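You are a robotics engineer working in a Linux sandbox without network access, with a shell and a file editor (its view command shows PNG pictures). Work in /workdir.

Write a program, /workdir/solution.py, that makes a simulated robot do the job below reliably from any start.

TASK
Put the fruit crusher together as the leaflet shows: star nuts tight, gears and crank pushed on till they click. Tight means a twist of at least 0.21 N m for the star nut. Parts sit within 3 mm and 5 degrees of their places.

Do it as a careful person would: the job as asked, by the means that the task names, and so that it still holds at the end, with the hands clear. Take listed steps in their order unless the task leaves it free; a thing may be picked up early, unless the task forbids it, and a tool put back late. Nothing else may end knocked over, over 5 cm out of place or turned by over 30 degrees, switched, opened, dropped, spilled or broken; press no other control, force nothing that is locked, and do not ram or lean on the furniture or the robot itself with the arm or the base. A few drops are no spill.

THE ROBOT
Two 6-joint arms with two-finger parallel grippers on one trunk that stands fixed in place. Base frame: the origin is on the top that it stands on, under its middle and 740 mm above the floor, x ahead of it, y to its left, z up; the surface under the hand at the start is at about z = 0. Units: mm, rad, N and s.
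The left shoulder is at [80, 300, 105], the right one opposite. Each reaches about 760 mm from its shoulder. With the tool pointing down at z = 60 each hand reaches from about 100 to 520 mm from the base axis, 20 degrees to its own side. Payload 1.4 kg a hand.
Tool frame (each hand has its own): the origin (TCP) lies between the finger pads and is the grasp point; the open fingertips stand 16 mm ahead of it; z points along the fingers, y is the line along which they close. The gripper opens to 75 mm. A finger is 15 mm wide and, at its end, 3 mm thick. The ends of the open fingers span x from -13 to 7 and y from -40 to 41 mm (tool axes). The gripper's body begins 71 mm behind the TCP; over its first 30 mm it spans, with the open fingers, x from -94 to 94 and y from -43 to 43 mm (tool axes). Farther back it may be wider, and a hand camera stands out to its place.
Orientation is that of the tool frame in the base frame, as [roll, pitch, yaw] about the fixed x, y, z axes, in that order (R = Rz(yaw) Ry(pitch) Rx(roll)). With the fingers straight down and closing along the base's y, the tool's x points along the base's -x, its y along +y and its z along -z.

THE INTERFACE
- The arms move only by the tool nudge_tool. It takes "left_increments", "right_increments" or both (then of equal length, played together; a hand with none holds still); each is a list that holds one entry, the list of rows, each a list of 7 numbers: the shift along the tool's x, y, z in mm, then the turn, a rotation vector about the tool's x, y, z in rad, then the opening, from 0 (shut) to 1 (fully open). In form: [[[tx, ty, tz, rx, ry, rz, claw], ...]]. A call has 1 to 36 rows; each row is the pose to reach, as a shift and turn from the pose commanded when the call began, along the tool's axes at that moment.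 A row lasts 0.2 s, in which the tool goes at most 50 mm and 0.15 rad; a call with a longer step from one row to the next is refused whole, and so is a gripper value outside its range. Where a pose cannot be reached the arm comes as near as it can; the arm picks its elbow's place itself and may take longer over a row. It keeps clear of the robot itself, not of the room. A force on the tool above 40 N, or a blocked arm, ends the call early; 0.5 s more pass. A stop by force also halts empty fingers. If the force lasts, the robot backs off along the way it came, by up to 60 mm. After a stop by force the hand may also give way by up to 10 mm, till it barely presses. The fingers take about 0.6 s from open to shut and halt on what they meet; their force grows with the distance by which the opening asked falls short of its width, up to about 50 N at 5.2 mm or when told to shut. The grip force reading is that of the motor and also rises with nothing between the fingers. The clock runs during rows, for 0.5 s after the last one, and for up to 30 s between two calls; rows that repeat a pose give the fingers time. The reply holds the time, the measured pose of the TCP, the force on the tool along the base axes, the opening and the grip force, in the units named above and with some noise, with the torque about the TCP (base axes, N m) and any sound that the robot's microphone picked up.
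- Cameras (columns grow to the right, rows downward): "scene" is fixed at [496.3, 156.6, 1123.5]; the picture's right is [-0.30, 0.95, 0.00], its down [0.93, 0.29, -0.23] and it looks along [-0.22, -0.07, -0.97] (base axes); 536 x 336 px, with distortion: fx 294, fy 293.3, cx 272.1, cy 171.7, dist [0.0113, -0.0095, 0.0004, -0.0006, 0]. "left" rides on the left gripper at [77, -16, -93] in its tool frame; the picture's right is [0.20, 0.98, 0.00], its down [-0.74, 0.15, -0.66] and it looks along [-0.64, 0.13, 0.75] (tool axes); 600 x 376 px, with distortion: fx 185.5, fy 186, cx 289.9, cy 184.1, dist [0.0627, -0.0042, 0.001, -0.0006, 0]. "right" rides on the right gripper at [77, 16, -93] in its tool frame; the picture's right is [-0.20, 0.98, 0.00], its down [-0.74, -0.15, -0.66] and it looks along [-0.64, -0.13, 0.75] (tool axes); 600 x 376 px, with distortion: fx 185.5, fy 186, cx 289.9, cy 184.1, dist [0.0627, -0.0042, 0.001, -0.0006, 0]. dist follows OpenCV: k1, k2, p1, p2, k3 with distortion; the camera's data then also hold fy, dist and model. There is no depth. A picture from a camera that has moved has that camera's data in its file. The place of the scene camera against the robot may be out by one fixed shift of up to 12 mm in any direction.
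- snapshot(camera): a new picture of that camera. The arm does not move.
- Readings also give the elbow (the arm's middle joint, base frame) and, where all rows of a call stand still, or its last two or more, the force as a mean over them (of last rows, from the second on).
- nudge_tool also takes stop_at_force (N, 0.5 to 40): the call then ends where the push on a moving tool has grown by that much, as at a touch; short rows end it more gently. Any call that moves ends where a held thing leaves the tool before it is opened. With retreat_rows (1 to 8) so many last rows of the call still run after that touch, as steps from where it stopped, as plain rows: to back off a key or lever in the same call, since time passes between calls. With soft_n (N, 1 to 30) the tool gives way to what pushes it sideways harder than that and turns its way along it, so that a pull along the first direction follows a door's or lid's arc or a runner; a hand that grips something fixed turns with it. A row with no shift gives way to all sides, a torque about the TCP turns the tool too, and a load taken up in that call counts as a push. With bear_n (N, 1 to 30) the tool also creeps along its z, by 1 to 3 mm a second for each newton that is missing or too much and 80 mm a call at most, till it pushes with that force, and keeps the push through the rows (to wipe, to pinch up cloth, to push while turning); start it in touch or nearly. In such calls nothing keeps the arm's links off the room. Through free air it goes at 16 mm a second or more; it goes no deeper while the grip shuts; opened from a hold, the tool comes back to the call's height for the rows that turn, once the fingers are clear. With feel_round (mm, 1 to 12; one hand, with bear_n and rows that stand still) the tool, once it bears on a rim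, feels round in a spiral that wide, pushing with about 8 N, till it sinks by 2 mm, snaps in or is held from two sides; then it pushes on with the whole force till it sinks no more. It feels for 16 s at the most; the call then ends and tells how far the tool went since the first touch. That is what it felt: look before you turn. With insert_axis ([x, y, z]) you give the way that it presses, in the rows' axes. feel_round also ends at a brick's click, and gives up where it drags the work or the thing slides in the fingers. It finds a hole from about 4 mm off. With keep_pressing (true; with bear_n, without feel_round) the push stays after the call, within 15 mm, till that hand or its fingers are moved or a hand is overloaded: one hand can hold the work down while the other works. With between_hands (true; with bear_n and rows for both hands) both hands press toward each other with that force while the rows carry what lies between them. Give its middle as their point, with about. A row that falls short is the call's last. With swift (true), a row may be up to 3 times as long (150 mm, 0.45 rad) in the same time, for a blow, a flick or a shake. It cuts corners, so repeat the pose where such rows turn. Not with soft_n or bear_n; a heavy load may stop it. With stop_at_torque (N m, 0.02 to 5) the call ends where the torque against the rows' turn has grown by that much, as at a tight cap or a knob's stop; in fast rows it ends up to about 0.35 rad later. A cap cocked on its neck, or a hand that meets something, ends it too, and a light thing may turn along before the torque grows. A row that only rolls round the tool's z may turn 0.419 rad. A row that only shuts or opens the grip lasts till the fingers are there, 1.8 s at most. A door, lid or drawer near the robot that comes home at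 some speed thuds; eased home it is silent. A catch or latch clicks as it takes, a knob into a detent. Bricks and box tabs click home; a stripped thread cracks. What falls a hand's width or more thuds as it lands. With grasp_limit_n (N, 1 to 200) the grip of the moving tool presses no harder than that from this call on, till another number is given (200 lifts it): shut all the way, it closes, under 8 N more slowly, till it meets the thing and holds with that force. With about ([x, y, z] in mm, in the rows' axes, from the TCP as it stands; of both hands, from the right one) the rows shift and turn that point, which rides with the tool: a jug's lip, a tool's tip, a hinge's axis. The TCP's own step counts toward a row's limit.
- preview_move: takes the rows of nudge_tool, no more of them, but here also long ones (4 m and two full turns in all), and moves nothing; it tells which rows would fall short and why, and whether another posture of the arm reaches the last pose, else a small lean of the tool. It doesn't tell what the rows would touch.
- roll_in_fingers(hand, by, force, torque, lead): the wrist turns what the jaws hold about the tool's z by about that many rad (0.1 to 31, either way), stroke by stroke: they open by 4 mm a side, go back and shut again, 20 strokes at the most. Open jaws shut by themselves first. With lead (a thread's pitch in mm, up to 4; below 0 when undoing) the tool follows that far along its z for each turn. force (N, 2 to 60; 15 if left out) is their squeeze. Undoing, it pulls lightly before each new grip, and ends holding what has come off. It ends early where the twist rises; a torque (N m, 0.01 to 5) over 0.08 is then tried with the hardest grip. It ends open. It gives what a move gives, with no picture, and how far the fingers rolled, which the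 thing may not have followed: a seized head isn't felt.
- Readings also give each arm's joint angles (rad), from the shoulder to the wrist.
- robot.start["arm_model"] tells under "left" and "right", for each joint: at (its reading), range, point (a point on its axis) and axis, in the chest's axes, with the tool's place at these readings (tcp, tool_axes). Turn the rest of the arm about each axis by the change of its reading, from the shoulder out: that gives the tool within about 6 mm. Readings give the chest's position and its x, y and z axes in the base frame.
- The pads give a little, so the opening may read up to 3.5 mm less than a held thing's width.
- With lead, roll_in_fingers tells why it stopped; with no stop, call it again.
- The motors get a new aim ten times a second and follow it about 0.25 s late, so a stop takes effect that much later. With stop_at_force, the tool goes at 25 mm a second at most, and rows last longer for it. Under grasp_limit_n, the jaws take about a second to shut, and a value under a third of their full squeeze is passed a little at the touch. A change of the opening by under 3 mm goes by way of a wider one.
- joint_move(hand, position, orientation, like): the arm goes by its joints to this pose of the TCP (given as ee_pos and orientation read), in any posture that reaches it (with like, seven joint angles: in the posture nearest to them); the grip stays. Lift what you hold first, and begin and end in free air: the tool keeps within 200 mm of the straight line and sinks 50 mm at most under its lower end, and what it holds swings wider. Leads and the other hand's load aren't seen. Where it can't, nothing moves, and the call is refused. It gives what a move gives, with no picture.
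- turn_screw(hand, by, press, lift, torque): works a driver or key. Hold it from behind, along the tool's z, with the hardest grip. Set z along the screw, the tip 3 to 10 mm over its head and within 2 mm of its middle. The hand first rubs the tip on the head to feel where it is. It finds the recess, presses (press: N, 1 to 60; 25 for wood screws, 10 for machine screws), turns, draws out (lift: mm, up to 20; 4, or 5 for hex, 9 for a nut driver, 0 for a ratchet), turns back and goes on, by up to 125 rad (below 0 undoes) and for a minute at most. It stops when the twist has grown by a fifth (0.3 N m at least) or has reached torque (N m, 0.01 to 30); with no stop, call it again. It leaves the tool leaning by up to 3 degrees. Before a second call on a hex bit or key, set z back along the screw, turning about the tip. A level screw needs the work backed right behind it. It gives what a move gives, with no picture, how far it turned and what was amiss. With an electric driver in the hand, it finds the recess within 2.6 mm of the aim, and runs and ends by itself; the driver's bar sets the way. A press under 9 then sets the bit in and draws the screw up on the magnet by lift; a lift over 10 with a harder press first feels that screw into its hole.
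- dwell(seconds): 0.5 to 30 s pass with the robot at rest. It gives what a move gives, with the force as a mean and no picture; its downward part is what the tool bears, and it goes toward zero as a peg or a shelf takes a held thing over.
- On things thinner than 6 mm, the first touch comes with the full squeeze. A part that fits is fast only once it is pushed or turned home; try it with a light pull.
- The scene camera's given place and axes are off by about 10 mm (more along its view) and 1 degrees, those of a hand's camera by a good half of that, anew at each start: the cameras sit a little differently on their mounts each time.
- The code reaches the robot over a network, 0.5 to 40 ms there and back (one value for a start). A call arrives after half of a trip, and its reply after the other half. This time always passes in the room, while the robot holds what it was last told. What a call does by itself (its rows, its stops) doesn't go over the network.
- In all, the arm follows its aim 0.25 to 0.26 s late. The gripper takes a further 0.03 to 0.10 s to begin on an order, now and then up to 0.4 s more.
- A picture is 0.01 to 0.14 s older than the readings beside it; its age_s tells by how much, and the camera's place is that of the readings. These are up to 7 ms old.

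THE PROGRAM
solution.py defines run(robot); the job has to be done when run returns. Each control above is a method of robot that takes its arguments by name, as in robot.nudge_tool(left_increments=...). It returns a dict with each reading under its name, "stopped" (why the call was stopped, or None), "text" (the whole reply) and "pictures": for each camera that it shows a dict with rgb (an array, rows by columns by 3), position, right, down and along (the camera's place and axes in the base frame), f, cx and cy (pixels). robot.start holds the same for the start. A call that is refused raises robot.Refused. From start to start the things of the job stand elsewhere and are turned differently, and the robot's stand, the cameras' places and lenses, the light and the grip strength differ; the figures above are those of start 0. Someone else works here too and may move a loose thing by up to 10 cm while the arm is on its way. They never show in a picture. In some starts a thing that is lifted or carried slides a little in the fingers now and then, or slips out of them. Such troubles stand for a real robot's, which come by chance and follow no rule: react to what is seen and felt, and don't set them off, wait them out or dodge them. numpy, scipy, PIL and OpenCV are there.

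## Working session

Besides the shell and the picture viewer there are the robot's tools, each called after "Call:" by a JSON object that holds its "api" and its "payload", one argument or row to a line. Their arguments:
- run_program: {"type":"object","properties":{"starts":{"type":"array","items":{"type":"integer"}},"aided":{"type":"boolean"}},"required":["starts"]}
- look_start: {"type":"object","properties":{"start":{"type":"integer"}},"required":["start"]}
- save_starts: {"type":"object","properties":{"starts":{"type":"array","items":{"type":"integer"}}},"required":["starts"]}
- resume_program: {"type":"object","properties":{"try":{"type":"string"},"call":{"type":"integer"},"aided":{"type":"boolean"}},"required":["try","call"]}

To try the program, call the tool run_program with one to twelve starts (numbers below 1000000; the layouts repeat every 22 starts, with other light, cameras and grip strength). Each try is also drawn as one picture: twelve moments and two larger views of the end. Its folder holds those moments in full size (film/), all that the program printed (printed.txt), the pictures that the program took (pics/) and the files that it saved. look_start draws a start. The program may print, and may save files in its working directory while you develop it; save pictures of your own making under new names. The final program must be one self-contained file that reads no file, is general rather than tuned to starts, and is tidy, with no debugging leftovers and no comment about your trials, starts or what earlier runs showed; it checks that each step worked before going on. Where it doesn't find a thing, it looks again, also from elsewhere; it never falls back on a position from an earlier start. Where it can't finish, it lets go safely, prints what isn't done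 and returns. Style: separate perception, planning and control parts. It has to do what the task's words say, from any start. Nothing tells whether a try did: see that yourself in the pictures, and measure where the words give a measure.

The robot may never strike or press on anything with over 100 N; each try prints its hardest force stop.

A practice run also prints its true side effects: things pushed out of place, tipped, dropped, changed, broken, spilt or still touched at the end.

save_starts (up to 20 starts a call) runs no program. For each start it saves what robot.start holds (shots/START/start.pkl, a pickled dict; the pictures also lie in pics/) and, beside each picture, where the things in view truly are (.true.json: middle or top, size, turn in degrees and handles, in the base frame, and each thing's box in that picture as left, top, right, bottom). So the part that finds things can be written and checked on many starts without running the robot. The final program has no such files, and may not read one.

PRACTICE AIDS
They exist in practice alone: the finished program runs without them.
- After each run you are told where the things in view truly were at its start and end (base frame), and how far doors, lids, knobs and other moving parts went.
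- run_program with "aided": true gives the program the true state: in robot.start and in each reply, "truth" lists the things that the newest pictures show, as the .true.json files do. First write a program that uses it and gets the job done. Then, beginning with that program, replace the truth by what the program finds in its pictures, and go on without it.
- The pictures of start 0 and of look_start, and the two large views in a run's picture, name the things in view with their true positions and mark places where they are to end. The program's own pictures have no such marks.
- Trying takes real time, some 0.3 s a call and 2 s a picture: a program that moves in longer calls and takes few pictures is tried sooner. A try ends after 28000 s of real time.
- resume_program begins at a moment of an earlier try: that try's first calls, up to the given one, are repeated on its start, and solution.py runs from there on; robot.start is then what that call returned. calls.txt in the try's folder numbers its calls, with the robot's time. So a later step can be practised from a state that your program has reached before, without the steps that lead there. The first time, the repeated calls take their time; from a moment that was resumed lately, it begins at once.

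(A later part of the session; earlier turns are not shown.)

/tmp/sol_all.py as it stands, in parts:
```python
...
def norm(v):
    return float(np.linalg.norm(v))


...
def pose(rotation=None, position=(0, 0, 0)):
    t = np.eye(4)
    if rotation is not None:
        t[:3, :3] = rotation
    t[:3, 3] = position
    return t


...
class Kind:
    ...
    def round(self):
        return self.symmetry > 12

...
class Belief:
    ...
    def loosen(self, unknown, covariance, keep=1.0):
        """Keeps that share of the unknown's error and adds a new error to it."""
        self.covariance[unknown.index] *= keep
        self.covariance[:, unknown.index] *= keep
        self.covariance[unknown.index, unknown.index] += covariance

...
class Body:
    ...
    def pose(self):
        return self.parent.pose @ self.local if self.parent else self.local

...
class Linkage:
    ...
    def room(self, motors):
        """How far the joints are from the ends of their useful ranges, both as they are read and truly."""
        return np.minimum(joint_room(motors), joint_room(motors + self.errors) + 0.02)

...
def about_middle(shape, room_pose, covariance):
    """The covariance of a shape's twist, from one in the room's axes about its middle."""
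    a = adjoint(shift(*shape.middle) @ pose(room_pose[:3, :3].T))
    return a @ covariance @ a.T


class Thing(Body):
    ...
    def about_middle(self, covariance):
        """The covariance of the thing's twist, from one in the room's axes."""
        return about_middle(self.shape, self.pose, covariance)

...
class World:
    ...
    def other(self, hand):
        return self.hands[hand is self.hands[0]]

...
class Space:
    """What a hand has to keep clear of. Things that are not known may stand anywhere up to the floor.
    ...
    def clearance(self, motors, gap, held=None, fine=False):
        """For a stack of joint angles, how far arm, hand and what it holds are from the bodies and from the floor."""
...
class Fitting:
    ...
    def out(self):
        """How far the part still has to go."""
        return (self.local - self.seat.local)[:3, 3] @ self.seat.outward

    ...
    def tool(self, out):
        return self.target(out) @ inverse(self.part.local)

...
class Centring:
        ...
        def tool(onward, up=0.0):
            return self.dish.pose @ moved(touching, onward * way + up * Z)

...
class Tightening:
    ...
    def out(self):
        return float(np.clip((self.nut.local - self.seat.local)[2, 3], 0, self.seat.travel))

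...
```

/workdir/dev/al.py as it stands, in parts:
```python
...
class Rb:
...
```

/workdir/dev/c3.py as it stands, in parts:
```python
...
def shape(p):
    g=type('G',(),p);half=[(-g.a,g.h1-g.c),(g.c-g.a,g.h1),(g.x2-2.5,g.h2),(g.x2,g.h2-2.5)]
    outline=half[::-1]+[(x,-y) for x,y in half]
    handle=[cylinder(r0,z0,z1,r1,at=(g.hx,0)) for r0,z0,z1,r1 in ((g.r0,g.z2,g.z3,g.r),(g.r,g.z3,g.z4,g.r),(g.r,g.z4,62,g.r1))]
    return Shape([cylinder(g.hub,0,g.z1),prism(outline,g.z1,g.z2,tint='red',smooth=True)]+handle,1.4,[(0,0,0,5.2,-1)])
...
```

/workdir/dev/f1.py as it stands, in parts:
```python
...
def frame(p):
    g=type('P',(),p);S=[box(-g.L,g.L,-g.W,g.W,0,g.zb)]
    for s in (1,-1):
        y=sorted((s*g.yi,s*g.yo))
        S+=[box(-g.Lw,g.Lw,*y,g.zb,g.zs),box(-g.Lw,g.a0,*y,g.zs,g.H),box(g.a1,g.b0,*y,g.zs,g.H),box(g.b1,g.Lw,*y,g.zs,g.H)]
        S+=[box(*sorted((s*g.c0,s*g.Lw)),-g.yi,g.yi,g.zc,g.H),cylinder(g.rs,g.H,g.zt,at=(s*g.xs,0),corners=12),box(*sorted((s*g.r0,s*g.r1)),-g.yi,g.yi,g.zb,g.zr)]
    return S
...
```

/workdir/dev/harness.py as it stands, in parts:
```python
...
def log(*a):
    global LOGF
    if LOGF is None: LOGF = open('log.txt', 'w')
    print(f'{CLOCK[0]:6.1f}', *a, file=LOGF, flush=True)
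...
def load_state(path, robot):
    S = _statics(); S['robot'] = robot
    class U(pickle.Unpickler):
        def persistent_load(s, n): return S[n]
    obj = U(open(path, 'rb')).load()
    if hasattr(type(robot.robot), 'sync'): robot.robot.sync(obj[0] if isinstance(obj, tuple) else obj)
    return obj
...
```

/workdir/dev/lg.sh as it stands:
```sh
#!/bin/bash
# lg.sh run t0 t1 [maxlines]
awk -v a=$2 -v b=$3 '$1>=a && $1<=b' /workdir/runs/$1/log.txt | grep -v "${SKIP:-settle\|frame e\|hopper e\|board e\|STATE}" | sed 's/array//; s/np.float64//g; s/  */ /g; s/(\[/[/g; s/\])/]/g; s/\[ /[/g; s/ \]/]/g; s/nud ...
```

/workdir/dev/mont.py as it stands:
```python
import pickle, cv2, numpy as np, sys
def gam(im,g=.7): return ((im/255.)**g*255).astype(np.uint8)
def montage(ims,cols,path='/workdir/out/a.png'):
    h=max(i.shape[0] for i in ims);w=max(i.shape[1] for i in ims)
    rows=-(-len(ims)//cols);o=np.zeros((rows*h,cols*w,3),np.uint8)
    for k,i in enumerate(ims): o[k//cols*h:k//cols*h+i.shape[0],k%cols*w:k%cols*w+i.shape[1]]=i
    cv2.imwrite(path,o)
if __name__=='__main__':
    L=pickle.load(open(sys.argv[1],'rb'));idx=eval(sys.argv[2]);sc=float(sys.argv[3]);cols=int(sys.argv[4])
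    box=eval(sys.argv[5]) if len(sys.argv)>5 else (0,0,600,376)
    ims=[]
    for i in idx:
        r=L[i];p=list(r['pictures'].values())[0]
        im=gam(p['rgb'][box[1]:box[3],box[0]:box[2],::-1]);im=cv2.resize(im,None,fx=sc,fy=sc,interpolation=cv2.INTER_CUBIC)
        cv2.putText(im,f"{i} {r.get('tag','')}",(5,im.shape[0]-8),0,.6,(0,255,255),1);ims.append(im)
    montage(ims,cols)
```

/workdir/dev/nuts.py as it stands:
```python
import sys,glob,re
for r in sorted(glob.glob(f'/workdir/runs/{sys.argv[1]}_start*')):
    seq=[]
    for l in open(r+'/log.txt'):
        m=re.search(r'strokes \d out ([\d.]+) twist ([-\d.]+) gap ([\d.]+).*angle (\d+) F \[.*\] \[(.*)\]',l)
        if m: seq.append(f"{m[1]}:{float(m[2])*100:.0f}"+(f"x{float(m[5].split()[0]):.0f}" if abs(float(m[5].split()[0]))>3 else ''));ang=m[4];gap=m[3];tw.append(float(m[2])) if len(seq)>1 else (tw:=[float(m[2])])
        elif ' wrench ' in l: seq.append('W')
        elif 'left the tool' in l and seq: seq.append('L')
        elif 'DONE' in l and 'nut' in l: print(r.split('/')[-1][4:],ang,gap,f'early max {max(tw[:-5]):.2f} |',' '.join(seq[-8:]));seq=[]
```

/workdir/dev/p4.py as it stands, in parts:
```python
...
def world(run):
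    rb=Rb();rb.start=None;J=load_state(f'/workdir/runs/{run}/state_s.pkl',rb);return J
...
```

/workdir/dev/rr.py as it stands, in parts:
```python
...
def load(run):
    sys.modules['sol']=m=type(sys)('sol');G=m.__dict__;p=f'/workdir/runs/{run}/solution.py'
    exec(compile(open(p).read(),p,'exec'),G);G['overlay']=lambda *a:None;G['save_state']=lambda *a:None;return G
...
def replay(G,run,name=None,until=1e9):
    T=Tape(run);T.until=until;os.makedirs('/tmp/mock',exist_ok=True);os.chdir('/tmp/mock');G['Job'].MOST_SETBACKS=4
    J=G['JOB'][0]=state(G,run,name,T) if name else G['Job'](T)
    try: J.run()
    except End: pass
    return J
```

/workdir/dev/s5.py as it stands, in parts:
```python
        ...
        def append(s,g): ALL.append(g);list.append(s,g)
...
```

View /workdir/out/a.png

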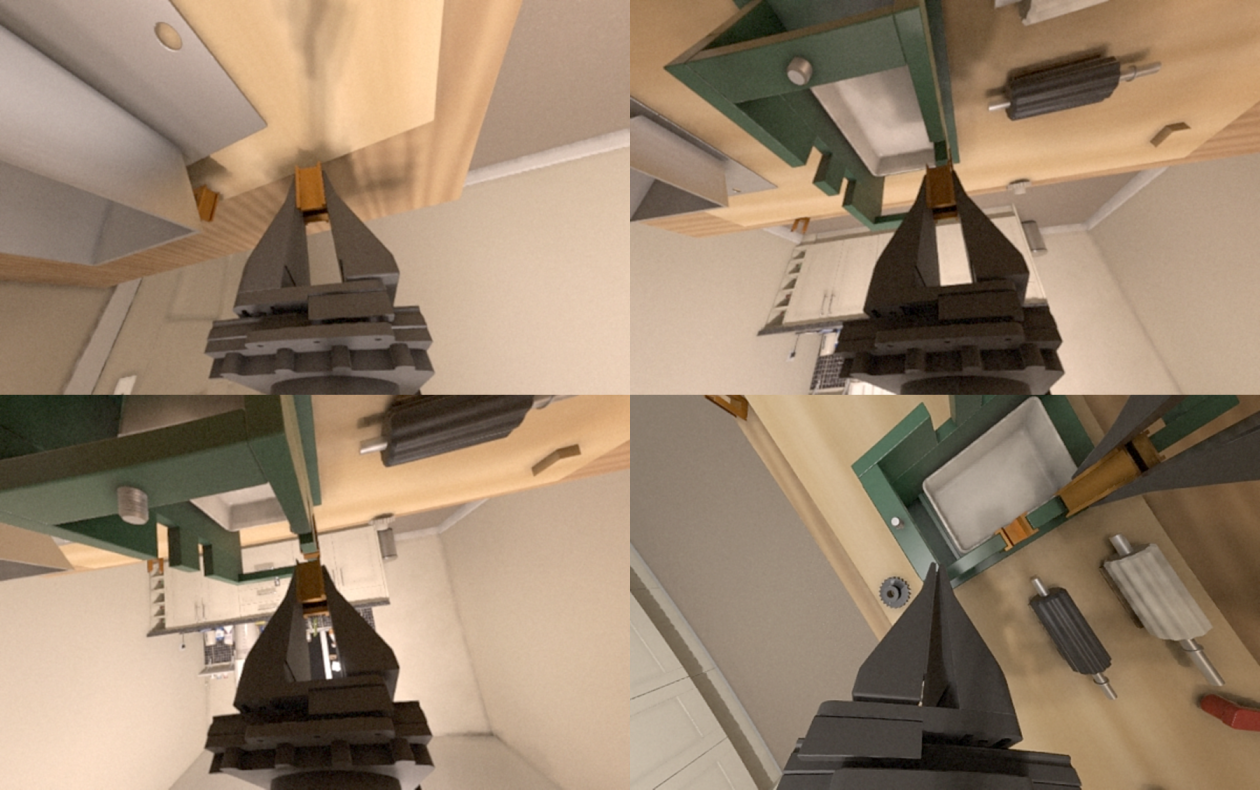

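```bash
cd /workdir/dev; SKIP='settle\|STATE\|stops so far' W=200 ./lg.sh 023_start26 790 820 30; SKIP='settle\|STATE\|stops so far' W=200 ./lg.sh 023_start26 908 918 30; ls /workdir/runs/023_start26/ov | sed -n 100,118p; cat ov.py; python nuts.py 023 | cut -c1-220
```

```text
 790.5 p104l frame e0.69 t0.71 sh0.31 len880 d [0.7 0.2 0.7] [-0.2 -0.1 0.2] near+-0.00 
 790.5 p104l hopper e0.79 t-0.00 sh0.04 len144 d [0. 0. -0.1] [-0. 0.3 -0.1] near+0.00 
 790.5 p104l nut e0.78 t0.57 sh1.00 len218 d [5.9 0.4 -1.4] [0.5 0.4 3.9] WIDE from 0.47 
 794.8 p105l frame e0.79 t0.70 sh0.26 len825 d [-1.2 -0.3 0.7] [0.1 0.2 -0.1] near+0.00 
 794.8 p105l nut e0.77 t0.56 sh1.00 len255 d [-0.3 0. 0.4] [-0.2 -0.2 0.1] near+0.00 
 801.9 p106l frame e0.69 t0.70 sh0.20 len728 d [-0.1 -0.5 -0.1] [-0. -0.1 -0.] near+-0.00 
 801.9 p106l hopper e0.87 t-0.01 sh0.02 len105 d [-0.5 -0.5 0.1] [-0.1 0.1 -0.1] near+0.10 
 801.9 p106l nut e0.75 t0.77 sh0.80 len221 d [-1.8 0.3 1.] [-0.2 0.6 0.9] near+-0.00 
 801.9 took gap 28.1 inhand [0.2 -0. 0.9 0.6 0.1 0.8] ([88., 164., 43.], 69.0, 0)
 801.9 == star nut left held [387.6 121.4 54.5] grip [-0. -0.6 -0.8] [-0.1 6.3 19.5] final [197.8 -36.8 138.8] [0.1 -0.6 -0.8] 5.5 cpu160
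 810.8 p107l frame e0.61 t0.55 sh0.35 len1362 d [1.1 -0.1 -0.4] [-0.2 -0.2 -0.] near+-0.00 
 810.8 p107l hopper e0.69 t0.09 sh0.73 len1144 d [-1.6 2. 0.7] [-0.2 -0. -0.4] near+0.00 
 810.8 p107l nut e0.74 t0.56 sh0.79 len221 d [-1.4 0.7 0.7] [-0.5 -0.5 -0.8] near+-0.01 
 812.5 p108l frame e0.58 t0.54 sh0.35 len1275 d [0.8 -0.9 -0.3] [-0.1 -0.2 -0.1] near+0.00 
 812.5 p108l hopper e0.76 t-0.01 sh0.73 len847 d [-1.1 0.8 0.3] [-0.1 -0. -0.3] near+0.00 
 812.5 p108l nut e0.70 t0.48 sh0.79 len221 d [-0.3 0.5 -0.3] [1.4 1.8 1.2] near+-0.00 
 817.6 p109r frame e0.83 t0.67 sh0.19 len502 d [0.6 -0.3 -0.1] [-0.1 0.1 -0.1] near+0.00 
 817.6 p109r hopper e0.75 t0.65 sh0.72 len1591 d [0.6 -0.6 -0.7] [0.2 -0.5 -0.1] near+0.00 
 817.6 p109r nut e0.71 t0.30 sh0.53 len109 d [-6.4 2.1 0.7] [16. 21.8 -3.3] WIDE from 0.40 
 817.6 align 1 [-13.4 9.2 14.7] [17.6 23.7 -2.4] F [-0.1 -0.4 1.7] gap 28.1 ([-100., 4., 134.], 36.0, 0)
 908.2 == star nut left held [198.6 -40.1 176.8] grip [0. -0.7 -0.7] [-0.4 6.4 20.] final [197.6 -36.4 139.3] [0.2 -0.6 -0.7] 4.9 cpu170
 910.0 p113l frame e0.59 t0.56 sh0.28 len1080 d [0.2 -0.6 -0.1] [0.1 -0.3 -0.2] near+0.00 
 910.0 p113l hopper e0.73 t-0.17 sh0.83 len941 d [0.1 0.7 -0.4] [-0.1 -0.2 -0.3] near+0.00 
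 910.0 p113l nut e0.65 t0.58 sh0.79 len217 d [0.7 -0.3 -0.1] [-0.3 0.2 0.4] near+0.03 
 911.6 p114l frame e0.58 t0.54 sh0.35 len1257 d [0.7 0. -0.2] [0. -0.2 0.1] near+-0.00 
 911.6 p114l hopper e0.70 t-0.12 sh0.75 len849 d [-0. 0.6 -0.1] [-0.1 -0.2 -0.2] near+0.00 
 911.6 p114l nut e0.65 t0.50 sh0.79 len217 d [-0.3 0.2 0.3] [-0.8 -1. 0.3] near+0.05 
 916.6 p115r frame e0.85 t0.57 sh0.23 len706 d [-1. 0.5 -0.1] [0.1 0.1 -0.] near+-0.00 
 916.6 p115r hopper e0.73 t-0.04 sh0.89 len2976 d [-0.3 -0.6 -0.1] [-0.3 -0.1 0.2] near+-0.00 
 916.6 p115r nut e0.49 t0.28 sh0.44 len170 d [-0.2 0.7 1.5] [-0.5 -0.5 1.5] 
 916.6 align 1 [-0.7 0.8 17.3] [-1. -1.5 1.7] F [-1.1 -0.6 0.5] gap 28.1 ([-99., 3., 135.], 36.0, 5)
105_nut.jpg
106_hopper.jpg
106_nut.jpg
107_hopper.jpg
107_nut.jpg
108_hopper.jpg
108_nut.jpg
109_hopper.jpg
109_nut.jpg
110_hopper.jpg
110_nut.jpg
111_hopper.jpg
111_nut.jpg
112_hopper.jpg
112_nut.jpg
113_hopper.jpg
113_nut.jpg
114_hopper.jpg
114_nut.jpg
# python dev/ov.py cols run:pattern ...   montage of overlays
import sys,glob,cv2
from mont import montage
fs=[]
for a in sys.argv[2:]:
    r,p=a.split(':')
    for q in p.split(','): fs+=sorted(glob.glob(f'/workdir/runs/{r}/ov/{q}*.jpg'))
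print(len(fs));montage([cv2.imread(f) for f in fs[:24]],int(sys.argv[1]))
start15 80 28.6 early max 0.11 | 2.1:7 1.6:3 1.2:6 0.7:6 0.3:9 0.0:4 0.0:27 W
start15 50 27.9 early max 0.17 | 3.4:12 3.0:2 2.6:5 2.2:7 1.8:9 L 1.8:2x-8 W
start17 95 28.4 early max 0.11 | 2.6:-1 2.1:11 1.5:14 1.0:7 0.5:7 0.0:3 0.0:28x6 W
start17 45 28.4 early max 0.14 | 2.7:3 2.3:8 2.0:16 1.6:16 1.2:35 W 0.8:66 W
start19 80 28.7 early max 0.10 | 2.3:3 1.9:4 1.4:7 1.0:10 0.5:2 0.1:8 0.0:26 W
start19 35 28.6 early max 0.12 | 2.9:7 2.6:8 2.3:5 2.0:10 1.7:23 W 1.5:25 W
start24 100 28.7 early max 0.18 | 4.7:10 4.1:18 3.6:9 3.0:16 2.5:8 1.9:12 1.4:27x-4 W
start24 120 28.7 early max 0.10 | 2.2:6 1.5:6 0.8:4 0.2:1 0.0:24 W 0.0:24 W
start25 90 28.6 early max 0.12 | 1.4:6 0.9:1 0.4:5 0.0:0 0.0:25 W 0.0:34 W
start26 105 28.8 early max 0.12 | 4.6:7 4.0:12 3.4:7 2.9:15 2.3:12 1.7:9 1.1:42 W
start27 105 28.7 early max 0.17 | 3.1:11 2.5:8 1.9:3 1.3:9 0.7:35 W 0.2:33 W
start27 25 28.4 early max 0.17 | 3.3:17 3.1:13 2.9:9 2.7:16 2.5:28 W 2.2:32 W
start30 80 28.5 early max 0.11 | 2.0:6 1.6:10 1.1:8 0.7:12 0.2:5 0.0:11 0.0:21 W
start30 45 28.5 early max 0.13 | 2.9:11 2.5:8 2.1:17 1.7:30 W 1.4:15 1.0:65 W
start7 95 26.3 early max 0.14 | 2.3:8 1.7:8 1.2:11 0.7:10 0.1:6 L 0.1:-9x-19 W
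start7 45 28.6 early max 0.15 | 2.3:4 2.0:8 1.6:1 1.2:3 0.8:27 W 0.5:53 W
```

```bash
cd /workdir/dev; python ov.py 4 023_start26:108,109,114,115,117; cat mont.py | head -20
```

```text
10
import pickle, cv2, numpy as np, sys
def gam(im,g=.7): return ((im/255.)**g*255).astype(np.uint8)
def montage(ims,cols,path='/workdir/out/a.png'):
    h=max(i.shape[0] for i in ims);w=max(i.shape[1] for i in ims)
    rows=-(-len(ims)//cols);o=np.zeros((rows*h,cols*w,3),np.uint8)
    for k,i in enumerate(ims): o[k//cols*h:k//cols*h+i.shape[0],k%cols*w:k%cols*w+i.shape[1]]=i
    cv2.imwrite(path,o)
if __name__=='__main__':
    L=pickle.load(open(sys.argv[1],'rb'));idx=eval(sys.argv[2]);sc=float(sys.argv[3]);cols=int(sys.argv[4])
    box=eval(sys.argv[5]) if len(sys.argv)>5 else (0,0,600,376)
    ims=[]
    for i in idx:
        r=L[i];p=list(r['pictures'].values())[0]
        im=gam(p['rgb'][box[1]:box[3],box[0]:box[2],::-1]);im=cv2.resize(im,None,fx=sc,fy=sc,interpolation=cv2.INTER_CUBIC)
        cv2.putText(im,f"{i} {r.get('tag','')}",(5,im.shape[0]-8),0,.6,(0,255,255),1);ims.append(im)
    montage(ims,cols)
```

View /workdir/out/a.png

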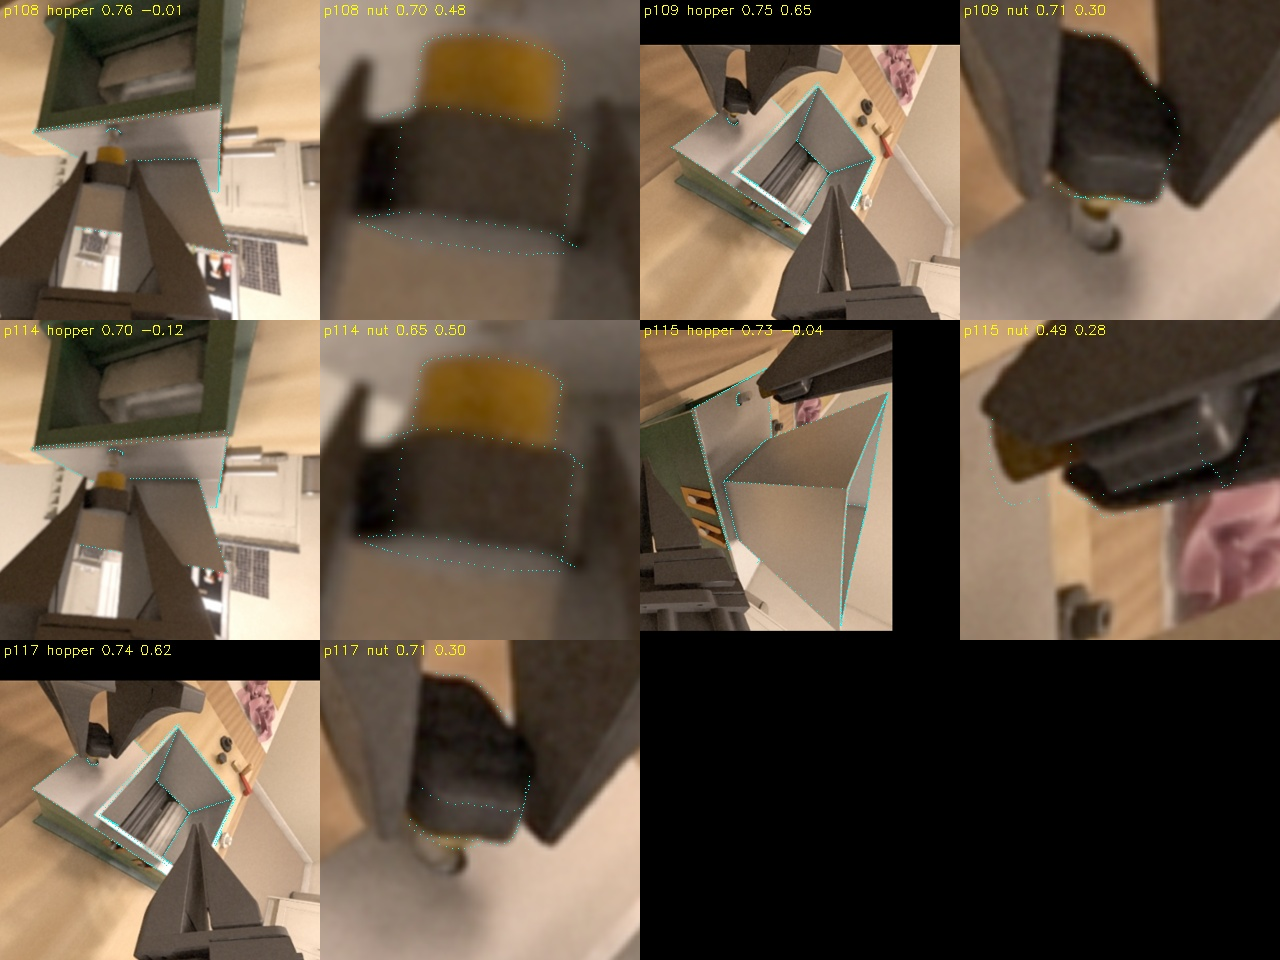

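```bash
cd /workdir/dev; cat > q4.py <<'E'
import glob,re,sys,collections
for f in sorted(glob.glob(f'/workdir/runs/{sys.argv[1]}_start*/log.txt')):
    n=a=0;out=[];sb=0
    for l in open(f):
        w=l.split()
        if len(w)<2: continue
        if w[1]=='poise': n+=1
        if w[1]=='align': a+=1
        if 'SETBACK' in l: sb+=1
        if w[1]=='DONE' or w[1]=='GAVE': out.append(f"{w[2]}:{n}"+(f"a{a}" if a>1 else '')+(f"!{sb}" if sb else ''));n=a=sb=0
    print(f.split('/')[3],' '.join(out))
E
python q4.py 02[23]
```

```text
022_start0 0:2 1:1 2:1 3:14a3!3 4:1 5:1 6:1 7:1 8:2 9:1 10:2 11:1 12:1
022_start1 0:2 1:1 2:1 3:1 4:1 5:1 6:2 7:1 8:1 9:2!3 10:2 11:1!1 12:2
022_start11 0:2 1:1 2:1 3:1 4:1 5:1 6:1 7:1 8:1 9:1 10:1 11:1!2 12:1
022_start13 0:2 1:1 2:1 3:1 4:3!2 5:1!2 6:1 7:1 8:1 9:1 10:1 11:1 12:1
022_start14 0:2 1:1 2:1 3:1 4:1 5:1 6:1 7:2 8:1 9:1 10:1 11:4 12:1!2
022_start16 0:2 1:1 2:1 3:1 UP:0!4
022_start18 0:2 1:1 2:1 3:1 4:1 5:1 6:4 7:1 8:1 9:1 10:1 11:4 12:2
022_start2 UP:2!4
022_start3 0:2 1:1 2:1 3:1 UP:0!4
022_start5 0:2 1:1 2:1!1 3:1 4:1 5:2a2!2 6:1 7:1 8:1 9:1 10:1 11:1 12:1
022_start6 0:8 1:1 2:1!1 3:1 4:1 5:1 6:5 7:1 8:1 9:1 10:1 11:1 12:1
022_start9 0:2 1:1 2:1 3:1 4:1!1 5:1!2 6:1 7:1 8:1 9:1 10:1 11:1 12:1
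023_start12 0:2 1:1 2:1 3:1 UP:0!4
023_start15 0:2 1:1 2:1 3:12a2!1 4:1!1 5:1 6:1 7:1 8:1 9:1 10:1 11:1 12:1
023_start17 0:2!1 1:1 2:1 3:1 4:1!2 5:2a2!1 6:3 7:1 8:1 9:1 10:1 11:1 12:1
023_start19 0:2 1:1 2:1 3:1 4:1 5:1 6:1 7:1 8:1 9:2 10:1 11:1 12:1
023_start24 0:2 1:1!2 2:1 3:1!1 4:2!1 5:1 6:1 7:1 8:1 9:1 UP:0!4
023_start25 0:2 1:1 2:1 3:1 4:1!1 5:1 6:3 7:1 8:1 UP:0!4 10:1 11:1 12:4!1
023_start26 0:2 1:1 2:1 3:1 4:1 5:3 6:3 7:1 8:12a4!2 UP:1!4 UP:0!4 UP:0!4
023_start27 0:2 1:1 2:1 3:1 4:1 5:1 6:5 7:1 8:1 9:6a2!1 10:1 11:1 12:1
023_start30 0:2 1:1 2:1 3:1 4:1 5:1 6:3 7:1 8:1 9:1 10:1 11:1 12:1
023_start32 0:2 1:1 2:1!1 UP:0!4
023_start38 0:2 1:1 2:1 3:1 UP:0!4
023_start7 0:2 1:1 2:1 3:1 4:1 5:1 6:1 7:1 8:1 9:1 10:1 11:1 12:1
```

```bash
cd /workdir/dev; cat harness.py; cat xfull.py; cat /workdir/src/f_belief.py | sed -n 1,110p
```

```text
# ---------------------------------------------------------------- development harness
import pickle, time, traceback, os
np.set_printoptions(precision=1, suppress=True, linewidth=200)
LOGF = None
def log(*a):
    global LOGF
    if LOGF is None: LOGF = open('log.txt', 'w')
    print(f'{CLOCK[0]:6.1f}', *a, file=LOGF, flush=True)
LIMIT = [2600, 4500]; T0 = time.time(); CLOCK = [0.0]; COUNT = {'calls': 0, 'pics': 0}; TRUTH = [None]
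class Spy:
    def __init__(s, robot): s.robot = robot; s.start = robot.start; s.Refused = robot.Refused; s.f = open('replies.pkl', 'wb'); pickle.dump(('start', {}, robot.start), s.f); s.last = robot.start
    def __getattr__(s, name):
        def call(**kw):
            if CLOCK[0] > LIMIT[0] or time.time() - T0 > LIMIT[1]: raise SystemError('time cap')
            r = getattr(s.robot, name)(**kw); COUNT['calls'] += 1
            if name == 'snapshot': COUNT['pics'] += 1; TRUTH[0] = r.get('truth'); SEEN.append(TRUTH[0] or [])
            else: s.last = r
            CLOCK[0] = r.get('clock', CLOCK[0])
            keep = dict(r)
            if 'pictures' in r: keep['pictures'] = {k: dict(p, rgb=cv2.imencode('.png', p['rgb'], [cv2.IMWRITE_PNG_COMPRESSION, 1])[1]) for k, p in r['pictures'].items()}
            pickle.dump((name, kw, keep), s.f); s.f.flush()
            odd = [l for l in r['text'].split('\n') if not l.startswith(('clock', 'left', 'right', 'chest', 'taken'))]
            if odd or r['stopped']: log(f"   #{COUNT['calls']} {name}:", r['stopped'], *odd)
            return r
        return call
def tw(a, b): return to_twist(inverse(a) @ b) * [1, 1, 1, 1 / DEG, 1 / DEG, 1 / DEG]
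def overlay(picture, shape, placed, covers, name, text):
    c = Contour(picture, shape, placed, covers, 1200)
    mid = c.pixels.mean(0) if len(c.pixels) else picture.size / 2
    half = int(np.clip(1.25 * np.abs(c.pixels - mid).max() if len(c.pixels) else 200, 30, 200)); sc = 160 / half
    M = np.array([[sc, 0, 160 - sc * mid[0]], [0, sc, 160 - sc * mid[1]]])
    im = cv2.warpAffine(((picture.image / 255).clip(0, 1) ** .65 * 255).astype(np.uint8)[:, :, ::-1].copy(), M, (320, 320), flags=cv2.INTER_CUBIC)
    for p in c.pixels @ M[:, :2].T + M[:, 2]: cv2.circle(im, (int(p[0] + .5), int(p[1] + .5)), 0, (255, 255, 0), -1)
    cv2.putText(im, text, (3, 14), 0, .45, (0, 255, 255), 1); os.makedirs('ov', exist_ok=True); cv2.imwrite(f'ov/{name}.jpg', im)
_follow = Eyes.follow; _sight = Eyes.sight; SIGHTS = []
def sight(self, *a, **k): SIGHTS.append(_sight(self, *a, **k)); return SIGHTS[-1]
def follow(self, picture, thing, *a, **k):
    m = shift(*thing.shape.middle); e = thing.pose @ m; cam = picture.pose; SIGHTS.clear(); s = _follow(self, picture, thing, *a, **k)
    if s.length > 0:
        n = thing.kind.name.split()[-1]; d = cam @ s.placed @ m; who = [h.name[0] for h in self.world.hands if h.camera is picture.camera]
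        log(f"   p{COUNT['pics']}{''.join(who)} {n} e{s.edges:.2f} t{s.tint:.2f} sh{s.share:.2f} len{s.length:.0f} d", d[:3, 3] - e[:3, 3], rotation_vector(d @ inverse(e)) / DEG, '' if s is SIGHTS[0] else f'near+{s.score - SIGHTS[0].score:.2f}' if s is SIGHTS[1] else f'WIDE from {SIGHTS[0].score:.2f}', '' if s.seen else 'UNSEEN')
        if thing.kind is not FRAME or s.score < .5 or COUNT['pics'] < 12: overlay(picture, thing.shape, s.placed, self.covers(picture, thing), f"{COUNT['pics']:03d}_{n}", f"p{COUNT['pics']} {n} {s.edges:.2f} {s.tint:.2f}")
    return s
Eyes.sight = sight; Eyes.follow = follow
KN = {'pulp dish': DISH, 'bearing': BEARING, 'long-shafted roller': WHITE_ROLLER, 'short-shafted roller': BLACK_ROLLER, 'hopper': HOPPER, 'star nut': NUT, 'white gear': WHITE_GEAR, 'black gear': BLACK_GEAR, 'crank': CRANK}
def pose_from_truth(t):
    n = t['name']; k = KN[n]; c = t['centre']; yaw = t['yaw'] * DEG; tilt = t['tilt']; R = rot_z(yaw)
    if 'roller' in n: R = R @ rot_x(-PI / 2)
    elif n in ('pulp dish', 'hopper'): R = R @ rot_z(-PI / 2)
    elif n == 'crank': R = R @ (rot_y(14 * DEG) if tilt < 45 else rot_x(PI / 2))
    elif n == 'bearing' and tilt > 45: R = R @ (rot_y(PI / 2) if t['foot_top_z'][1] - t['foot_top_z'][0] < 21 else rot_x(PI / 2))
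    elif n == 'star nut': R = R @ rot_x(tilt * DEG) @ rot_z(.19)
    elif 'gear' in n: R = rot_y(tilt * DEG * (1 if c[0] > 330 else -1)) @ R
    return moved(R, np.array(c) - apply(R, k.shape.middle))
def truth_near(thing):
    c = [t for t in TRUTH[0] or [] if KN.get(t['name']) is thing.kind]
    if not c: return None
    t = min(c, key=lambda t: norm(t['centre'] - thing.middle)); f = [x['centre'] for x in TRUTH[0] if x['name'] == 'crusher frame']
    return (np.array(t['centre']) - (f[0] if f else 0) + ([0, 0, 58] if f else 0), t['yaw'], t['tilt'])
def put_truth(p, t):
    T = pose_from_truth(t); flat = t['tilt'] in (0, 90, 180)
    p.put(None, T, spread((1.5, 1.5, .3 if flat else 1.5), (.3, .3, 3) if flat else 4))
def truth_start(J, truth):
    W = J.world; tr = {t['name']: t for t in truth}; F = tr['crusher frame']['centre']
    W.board.put(None, shift(*tr['crusher board']['centre'][:2], 12), spread((2, 2, .01), (.01, .01, .2))); W.frame.put(None, shift(F[0], F[1], 12), spread((.3, .3, .05), (.03, .03, .1)))
    for t in truth:
        if t['name'] in KN: put_truth([p for p in J.parts if p.kind is KN[t['name']] and not p.known][0], t)
    for p in J.parts:
        if not p.known: p.put(None, shift(500, -600 + 60 * J.parts.index(p), 0), spread(1, 1))
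    J.scout.has_surveyed = True
def short_trace():
    import sys; t, e, tb = sys.exc_info(); return ' > '.join(f'{f.name}:{f.lineno}' for f in traceback.extract_tb(tb)[1:]) + f' {t.__name__} {e}'
def guarded(main):
    def run(robot):
        t0 = time.process_time()
        try: main(Spy(robot))
        except Exception: print(short_trace()); log(traceback.format_exc())
        print(f"clock {CLOCK[0]:.0f} cpu {time.process_time() - t0:.0f}", COUNT)
    return run
# ---- checkpoints for resume_program
def _statics():
    S = {}
    for n, v in list(globals().items()):
        if isinstance(v, (type, Kind, Shape)): S[n] = v
        if isinstance(v, Kind):
            S[n + '.shape'] = v.shape
            for i, g in enumerate(v.grips): S[f'{n}.g{i}'] = g
    return S
def save_state(name, robot, obj):
    ids = {id(v): n for n, v in _statics().items()}; ids[id(robot)] = 'robot'
    class P(pickle.Pickler):
        def persistent_id(s, o): return ids.get(id(o))
    with open(f'state_{name}.pkl', 'wb') as f: P(f).dump(obj)
    log('STATE', name, 'call', COUNT['calls'])
def load_state(path, robot):
    S = _statics(); S['robot'] = robot
    class U(pickle.Unpickler):
        def persistent_load(s, n): return S[n]
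    obj = U(open(path, 'rb')).load()
    if hasattr(type(robot.robot), 'sync'): robot.robot.sync(obj[0] if isinstance(obj, tuple) else obj)
    return obj
def traced(cls, names, say):
    for n in names:
        def make(f, n):
            def g(self, *a, **k):
                r = f(self, *a, **k); log(f' {n}', *[x for x in a if isinstance(x, (int, float))], *say(self)); return r
            return g
        if n in vars(cls): setattr(cls, n, make(vars(cls)[n], n))
def fit_say(F):
    r = F.handler.robot.last; n = F.hand.name
    return (inverse(F.frame.pose) @ F.part.pose)[:3, 3] - F.seat.local[:3, 3], rotation_vector(inverse(F.frame.pose) @ F.part.pose @ inverse(F.goal)) / DEG, 'F', np.array(r[n + '_wrist_force']), 'gap', F.hand.gap, truth_near(F.part)
for c in [v for v in list(globals().values()) if isinstance(v, type) and issubclass(v, Fitting)]: traced(c, 'align poise push wiggle bring_home'.split(), fit_say)
traced(Tightening, 'strokes wrench'.split(), lambda T: (f'out {T.out:.1f} twist {T.twist:.2f} gap {T.hand.gap} rise {T.rise:.1f} angle {T.stroke.angle / DEG:.0f} F', T.arm.force, (inverse(T.tool()) @ T.hand.tool.pose)[:3, 3]))
traced(Centring, 'measure nudge'.split(), lambda C: ('at', C.dish.local[:3, 3], rotation_vector(inverse(C.seat.nearest(C.dish.local)) @ C.dish.local) / DEG, truth_near(C.dish), frame_truth()))
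_nudge = best_nudge
def best_nudge(W, d, way, t):
    h, T = _nudge(W, d, way, t); log('NUDGE', h.name, d.pose[:3, :3] @ way, 'z', (d.pose @ T)[:3, 2], 'x', (d.pose @ T)[:3, 0], f'cpu{time.process_time():.0f}'); return h, T
_choose = Job.choose; _recover = Job.recover; _take = Handler.take; _settle = Arm.settle; _advance = Job.advance
def choose(J, seat):
    hop, part = _choose(J, seat); T = hop.target @ hop.grip.tool
    log('==', seat.name, hop.hand.name, 'held' if hop.hand.held else 'lies', part.middle, 'grip', hop.grip.tool[:3, 2], hop.grip.tool[:3, 3], 'final' if hop.final else 'rest', T[:3, 3], T[:3, 2], round(hop.cost, 1), f'cpu{time.process_time():.0f}'); return hop, part
def recover(J, e): log('!! SETBACK', e, short_trace()); _recover(J, e)
def take(H, hop, part): _take(H, hop, part); log(' took gap', hop.hand.gap, 'inhand', tw(inverse(hop.grip.tool), part.local), truth_near(part))
def settle(A, *a, **k):
    n = COUNT['calls']; m = _settle(A, *a, **k); log(f'   settle {m:.1f} in', COUNT['calls'] - n); return m
def advance(J, seat):
    had = seat.part; _advance(J, seat); i = J.seats.index(seat)
    if seat.done: log('DONE', i, seat.name, tw(seat.nearest(seat.part.local), seat.part.local), truth_near(seat.part), frame_truth()); save_state(i, J.robot, J)
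    elif seat.part and not had and seat.kind is NUT: save_state(f'{i}n', J.robot, J)
def frame_truth(): return [(t['centre'][:2], t['yaw']) for t in TRUTH[0] or [] if t['name'] == 'crusher frame']
SEEN = []
def all_truth(robot):
    out = []
    for T in SEEN[::-1] + [robot.start.get('truth') or []]:
        for t in T:
            if not any(u['name'] == t['name'] and (t['name'] not in ('bearing', 'star nut') or np.allclose(u['centre'], t['centre'], atol=5)) for u in out): out.append(t)
    return out
def survey_log(S):
    W = S.world; tr = all_truth(S.handler.robot); F = [t['centre'] for t in tr if t['name'] == 'crusher frame']; d = (np.array(F[0]) - W.frame.middle) * [1, 1, 0] if F else np.zeros(3)
    for th in W.things:
        c = [t for t in tr if KN.get(t['name']) is th.kind or t['name'] == 'crusher ' + th.kind.name]; o = ''
        if c:
            t = min(c, key=lambda t: norm(t['centre'] - th.middle)); o = th.middle + d - t['centre']
            if t['name'] in KN: o = o, round(th.kind.angle_between(pose_from_truth(t), th.pose) / DEG), t['tilt']
        log('SURVEY' + ' ODD' * (isinstance(o, tuple) and (norm(o[0]) > 12 or o[1] > 20)), th.kind.name, th.known, th.middle, th.pose[2, :3], o)
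Job.choose = choose; Job.recover = recover; Handler.take = take; Arm.settle = settle; Job.advance = advance
JOB = [None]
_persist = Job.persist; SKIP = [True]
def persist(J, step, is_done):
    ok = _persist(J, step, is_done); seat = getattr(step, 'args', [None])[0]
    if not ok and seat is not None:
        print('GAVE UP', J.seats.index(seat), seat.name); log('GAVE UP', seat.name)
        if SKIP[0] and J.seats.index(seat) >= 8 and _persist(J, J.withdraw, lambda: all(not h.held for h in J.world.hands)): return True
    return ok
Job.persist = persist
_survey = Scout.survey; _further = Scout.look_further; _again = Scout.find_again; _adopt = Finder.adopt
def survey(S):
    _survey(S); survey_log(S); print(f"survey {CLOCK[0]:.0f}s pics {COUNT['pics']} cpu {time.process_time():.0f} unknown", [t.kind.name for t in S.world.things if not t.known]); save_state('s', S.handler.robot, JOB[0])
def look_further(S, F, hints):
    _further(S, F, hints); p = F.album[-1]; p.number = COUNT['pics']
    log('view', p.pose[:3, 3], p.pose[:3, 2], f'cpu{time.process_time():.0f}', [t.kind.name for t in S.world.things if not t.known] if F.studied else '', [(g.kind.name, g.middle.round().tolist(), round(g.support, 2)) for g in sorted(F.guesses, key=lambda g: -g.support)[:4]])
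def adopt(F, g):
    th = F.missing(g.kind)[0]; _adopt(F, g); log('adopt', g.kind.name, g.middle, g.pose[2, :3], round(g.support, 2), len(g.sightings), truth_near(th))
Scout.survey = survey; Scout.look_further = look_further; Finder.adopt = adopt
_forget = Thing.forget; _ends = Eyes.tell_ends_apart
def forget(th): log('FORGET', th.kind.name, th.middle, traceback.extract_stack()[-2].name); _forget(th)
def ends(E, th, s):
    z = th.pose[:3, 2].copy(); _ends(E, th, s)
    if z @ th.pose[:3, 2] < 0: log('FLIP', th.kind.name, th.pose[:3, 2], round(th.votes, 2))
Thing.forget = forget; Eyes.tell_ends_apart = ends
def main(robot):
    Job.MOST_SETBACKS = 4; JOB[0] = Job(robot); JOB[0].run()
run = guarded(main)
# ======================================================================
# Belief: one Kalman filter over the robot's errors and the things' poses
# ======================================================================

def spread(millimetres, degrees):
    """The covariance of a twist, from standard deviations along and about the three axes."""
    return np.diag(np.r_[np.broadcast_to(millimetres, 3), np.broadcast_to(degrees, 3) * DEG] ** 2)


def in_axes_of(t, covariance):
    """Re-expresses the covariance of a twist in the axes of t, about the same point."""
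    a = adjoint(pose(t[:3, :3].T))
    return a @ covariance @ a.T


class Belief:
    def __init__(self):
        self.covariance, self.unknowns = np.zeros((0, 0)), []

    def add(self, unknown, covariance):
        unknown.index = slice(len(self.covariance), len(self.covariance) + 6)
        self.unknowns.append(unknown)
        self.covariance = np.pad(self.covariance, (0, 6))
        self.loosen(unknown, covariance)

    def loosen(self, unknown, covariance, keep=1.0):
        """Keeps that share of the unknown's error and adds a new error to it."""
        self.covariance[unknown.index] *= keep
        self.covariance[:, unknown.index] *= keep
        self.covariance[unknown.index, unknown.index] += covariance

    def keep_first(self, count):
        """Forgets the unknowns that were added after so many."""
        self.unknowns, self.covariance = self.unknowns[:count], self.covariance[:6 * count, :6 * count].copy()

    def covariance_of(self, jacobian):
        return jacobian @ self.covariance @ jacobian.T

    def fuse(self, jacobian, information, pull):
        """Takes in a measurement of jacobian @ errors; pull() is information @ (measured - believed)."""
        shared = self.covariance @ jacobian.T
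        gain = shared @ np.linalg.inv(np.eye(6) + information @ jacobian @ shared)
        self.covariance -= gain @ information @ shared.T
        self.covariance = (self.covariance + self.covariance.T) / 2
        done = np.zeros(len(gain))
        for _ in range(2):
            correction = gain @ (pull() + information @ jacobian @ done) - done
            done += correction
            for unknown in self.unknowns:
                unknown.correct(correction[unknown.index])


class Offsets:
    """One error for each joint of an arm."""

    def __init__(self, belief, deviations):
        self.values = np.zeros(6)
        belief.add(self, np.diag(np.square(deviations)))

    def correct(self, change):
        self.values = self.values + change


class Body:
    """A pose on a parent (None is the room), known up to a small twist in its own axes."""

    def __init__(self, belief, parent, local, covariance):
        self.belief, self.parent, self.local = belief, parent, local
        belief.add(self, covariance)

    @property
    def pose(self):
        return self.parent.pose @ self.local if self.parent else self.local

    def correct(self, change):
        self.local = self.local @ from_twist(change)

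    def jacobian(self):
        """How the body moves in the room with each of the belief's errors."""
        jacobian = self.parent.jacobian() if self.parent else np.zeros((6, len(self.belief.covariance)))
        jacobian[:, self.index] += adjoint(self.pose)
        return jacobian

    def jacobian_from(self, other):
        """How the body moves against another one, in its own axes."""
        return adjoint(inverse(self.pose)) @ (self.jacobian() - other.jacobian())

    def frozen(self):
        """A body that stays where this one is now, and shares its present error."""
        jacobian = adjoint(inverse(self.pose)) @ self.jacobian()
        shared = jacobian @ self.belief.covariance
        twin = Body(self.belief, None, self.pose, shared @ jacobian.T)
        self.belief.covariance[twin.index, :-6], self.belief.covariance[:-6, twin.index] = shared, shared.T
        return twin

    def put(self, parent, room_pose, covariance):
        """Forgets the earlier pose."""
        self.parent, self.local = parent, inverse(parent.pose) @ room_pose if parent else room_pose
        self.belief.loosen(self, covariance, keep=0.0)


class Linkage:
    """Where an arm truly is, from the angles that its motors read."""

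    SAG = np.array([0, 0.9, 1.0, 6.5, 22, 0]) * 1e-3
    PLAY = np.array([2.8, 0.5, 0.4, 0.4, 1.0, 1.3]) * 1e-3
    WOBBLE = np.array([1.5, 1.2, 1.2, 2.0, 2.0, 2.0]) * 1e-3

    def __init__(self, belief, chest, side):
        self.belief, self.side = belief, side
```

```bash
cd /workdir/dev; cat > wv.py <<'E'
# witness variants against the truth: wv.py run state
from rr import *
import copy
run=sys.argv[1];G=load(run);np.set_printoptions(precision=1,suppress=True,linewidth=200);g=type('g',(),G)
_sight=G['Handler'].sight
def sight(H,hand,part):
    holder=H.world.holder(part)
    if holder and holder is not hand:
        i=H.robot.i;memo={id(v):v for v in G['_statics']().values()};memo[id(H.robot)]=H.robot;out=[]
        tr=H.robot.R[i+1][2].get('truth');c=[t for t in tr if G['KN'].get(t['name']) is part.kind];f=[t for t in tr if t['name']=='crusher frame']
        if c and f:
            t=min(c,key=lambda t:G['norm'](t['centre']-part.middle));rel=np.array(t['centre'])-[*f[0]['centre'][:2],12]
            def err(W,p):
                F=W.frame.pose;F=F@G['rot_z'](np.pi*(F[0,0]<0));return G['apply'](G['rot_z']((f[0]['yaw']-90)*np.pi/180)@G['inverse'](F),p.middle)-rel
            out.append(f'pre {err(H.world,part)}');lg=G['log'];G['log']=lambda *a:None
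            for k in (0,.45,.8):
                m=dict(memo);H2,h2,p2=copy.deepcopy((H,hand,part),m);ray=H2.world.holder(p2).camera.pose[:3,3]-p2.middle;ray=np.r_[ray*k/p2.shape.radius,0,0,0]
                H2.world.belief.loosen(p2,p2.about_middle(np.outer(ray,ray)));s=_sight(H2,h2,p2);H.robot.i=i
                e=err(H2.world,p2);out.append(f'| {k} {e} {np.linalg.norm(e[:2] if part.kind is G["NUT"] or part.kind is G["BEARING"] else e[::2]):.1f} s{s.score:.2f}')
            G['log']=lg;print(run[4:],part.kind.name,*out,flush=True)
    return _sight(H,hand,part)
G['Handler'].sight=sight
replay(G,run,sys.argv[2])
E
export OMP_NUM_THREADS=1 OPENBLAS_NUM_THREADS=1; (for r in 26 27 25 15 17 19 30 7 24; do timeout 300 python wv.py 023_start$r 7; done > /tmp/wv.txt 2>&1 &) ; cat > r1.py <<'E'
# the state at a failed route
from rr import *
run,st=sys.argv[1:3];G=load(run);_r=G['Space'].route
def route(S,start,goal,gap,held=None):
    try: return _r(S,start,goal,gap,held)
    except G['Setback']:
        os.chdir('/tmp');J=G['JOB'][0];ids={id(v):n for n,v in G['_statics']().items()};ids[id(J.robot)]='robot'
        class P(pickle.Pickler):
            def persistent_id(s,o): return ids.get(id(o))
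        P(open(f'/tmp/route_{run}.pkl','wb')).dump((J,S.hand,start,goal,gap,held));print('saved',start,goal,gap);raise End
G['Space'].route=route
replay(G,run,st)
E
python r1.py 023_start32 2;python r1.py 023_start24 9; cat rp.py load.py
```

```text
saved [0.4 0.5 1.2 1.3 0.9 1.2] [-0.5 -0.3  1.6  1.3  1.6  0. ] 3.0
saved [0.9 0.8 0.9 1.  1.8 0.6] [-0.5  0.5  2.1  1.4  0.7  0.7] 20.1
# replies of a run:  from rp import *;  R=replies('010_start8')
from load import *
def replies(run):
    f=open(f'/workdir/runs/{run}/replies.pkl','rb');R=[]
    while True:
        try: R.append(pickle.load(f))
        except EOFError: return R
def shot(r):
    k,p=list(r['pictures'].items())[0];p=dict(p)
    if p['rgb'].ndim<3: p['rgb']=cv2.imdecode(p['rgb'],1)
    return k,p
def show(R,a,b):
    for i in range(a,min(b,len(R))):
        n,kw,r=R[i]
        if n=='snapshot': print(i,'pic',kw['camera']);continue
        h=kw.get('hand') or [k for k in kw if 'incr' in k][0].split('_')[0]
        print(i,n[:5],h[0],len(kw.get(h+'_increments',[[]])[0]),r['clock'],np.array(r[h+'_ee_pos']),np.array(r[h+'_joint angles'])[[0,1,3,4,5,6]],'F',r[h+'_wrist_force'],r[h+'_ft_torque'],r[h+'_finger_gap'],r['stopped'] or '')
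if __name__=='__main__': show(replies(sys.argv[1]),int(sys.argv[2]),int(sys.argv[3]))
import glob,sys,pickle,time,json,os
_src=''.join(open(f).read() for f in sorted(glob.glob('/workdir/src/[a-y]_*.py')))
open('/tmp/sol_all.py','w').write(_src)
exec(compile(_src,'/tmp/sol_all.py','exec'))
sys.path.insert(0,'/workdir/dev')
from mont import montage,gam
np.set_printoptions(precision=2,suppress=True,linewidth=200)
```

```bash
cd /workdir/dev; cat > r2.py <<'E'
from al import *
np.set_printoptions(precision=2,suppress=True)
for run in ('023_start32','023_start24'):
    rb=Rb();rb.start=None;J,hand,start,goal,gap,held=load_state(f'/tmp/route_{run}.pkl',rb);W=J.world
    S=Space(W,hand,floor=W.unseen_height);print(run,'floor',W.unseen_height,[t.kind.name for t in W.things if not t.known],'other',W.other(hand).motors,W.other(hand).tool.pose[:3,3],'tool',hand.tool.pose[:3,3],hand.tool.pose[:3,2],'room',hand.room(start),hand.room(goal))
    print(' ends',S.clearance(np.array([start,goal]),gap,held))
    P=np.linspace(start,goal,20);print(' line',*[c.round(0) for c in S.clearance(P,gap,held)])
    t=time.time()
    try: print(np.array(S.route(start,goal,gap,held)))
    except Setback as e: print(e)
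    print(time.time()-t)
E
python r2.py; cat /tmp/wv.txt
```

```text
023_start32 floor 0.0 [] other [0.99 0.39 1.28 1.38 1.78 0.99] [250.8   10.47 140.14] tool [372.93  14.72 167.81] [-0.18 -0.55 -0.82] room 0.22234977968229927 0.2083267379082436
 ends (array([ 8.41, 30.  ]), array([139.71, 174.77]))
 line [  8.  -4. -11. -11.   4.  19.  30.  30.  30.  30.  30.  30.  30.  30.  30.  30.  30.  30.  30.  30.] [140. 145. 151. 156. 161. 166. 170. 175. 179. 180. 180. 180. 181. 180. 180. 179. 179. 178. 176. 175.]
no free way for the left arm
0.3886890411376953
023_start24 floor 0.0 [] other [-0.5  -0.31  1.59  1.31  1.58 -0.  ] [ 265.13 -415.46  257.61] tool [ 373.93 -107.26   69.6 ] [ 0.35 -0.16 -0.92] room 0.3016577100359483 0.08402123594565623
 ends (array([ 7.59, 17.8 ]), array([29.92, 17.96]))
 line [  8.  11.  14.  12.   2.  -9. -20. -19. -17. -15. -15. -15. -10.  -2.  10.  15.   5.   0.   8.  18.] [ 30.  18.   8.   0.  -7. -12. -15. -16. -16. -15. -12.  -7.  -1.   5.  11.  11.  11.  12.  15.  18.]
[[ 0.95  0.23  0.85  1.04  1.75  0.58]
 [ 0.19 -0.09  1.31  1.2   1.57  0.66]
 [-0.52  0.47  2.06  1.41  0.67  0.68]]
1.026789665222168
start26 star nut pre [ 3.  -1.8 -1.3] | 0 [-3.9  1.7 -3. ] 4.3 s0.59 | 0.45 [-1.7  2.  -4.8] 2.7 s0.61 | 0.8 [-1.6  1.8 -4.4] 2.4 s0.62
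```

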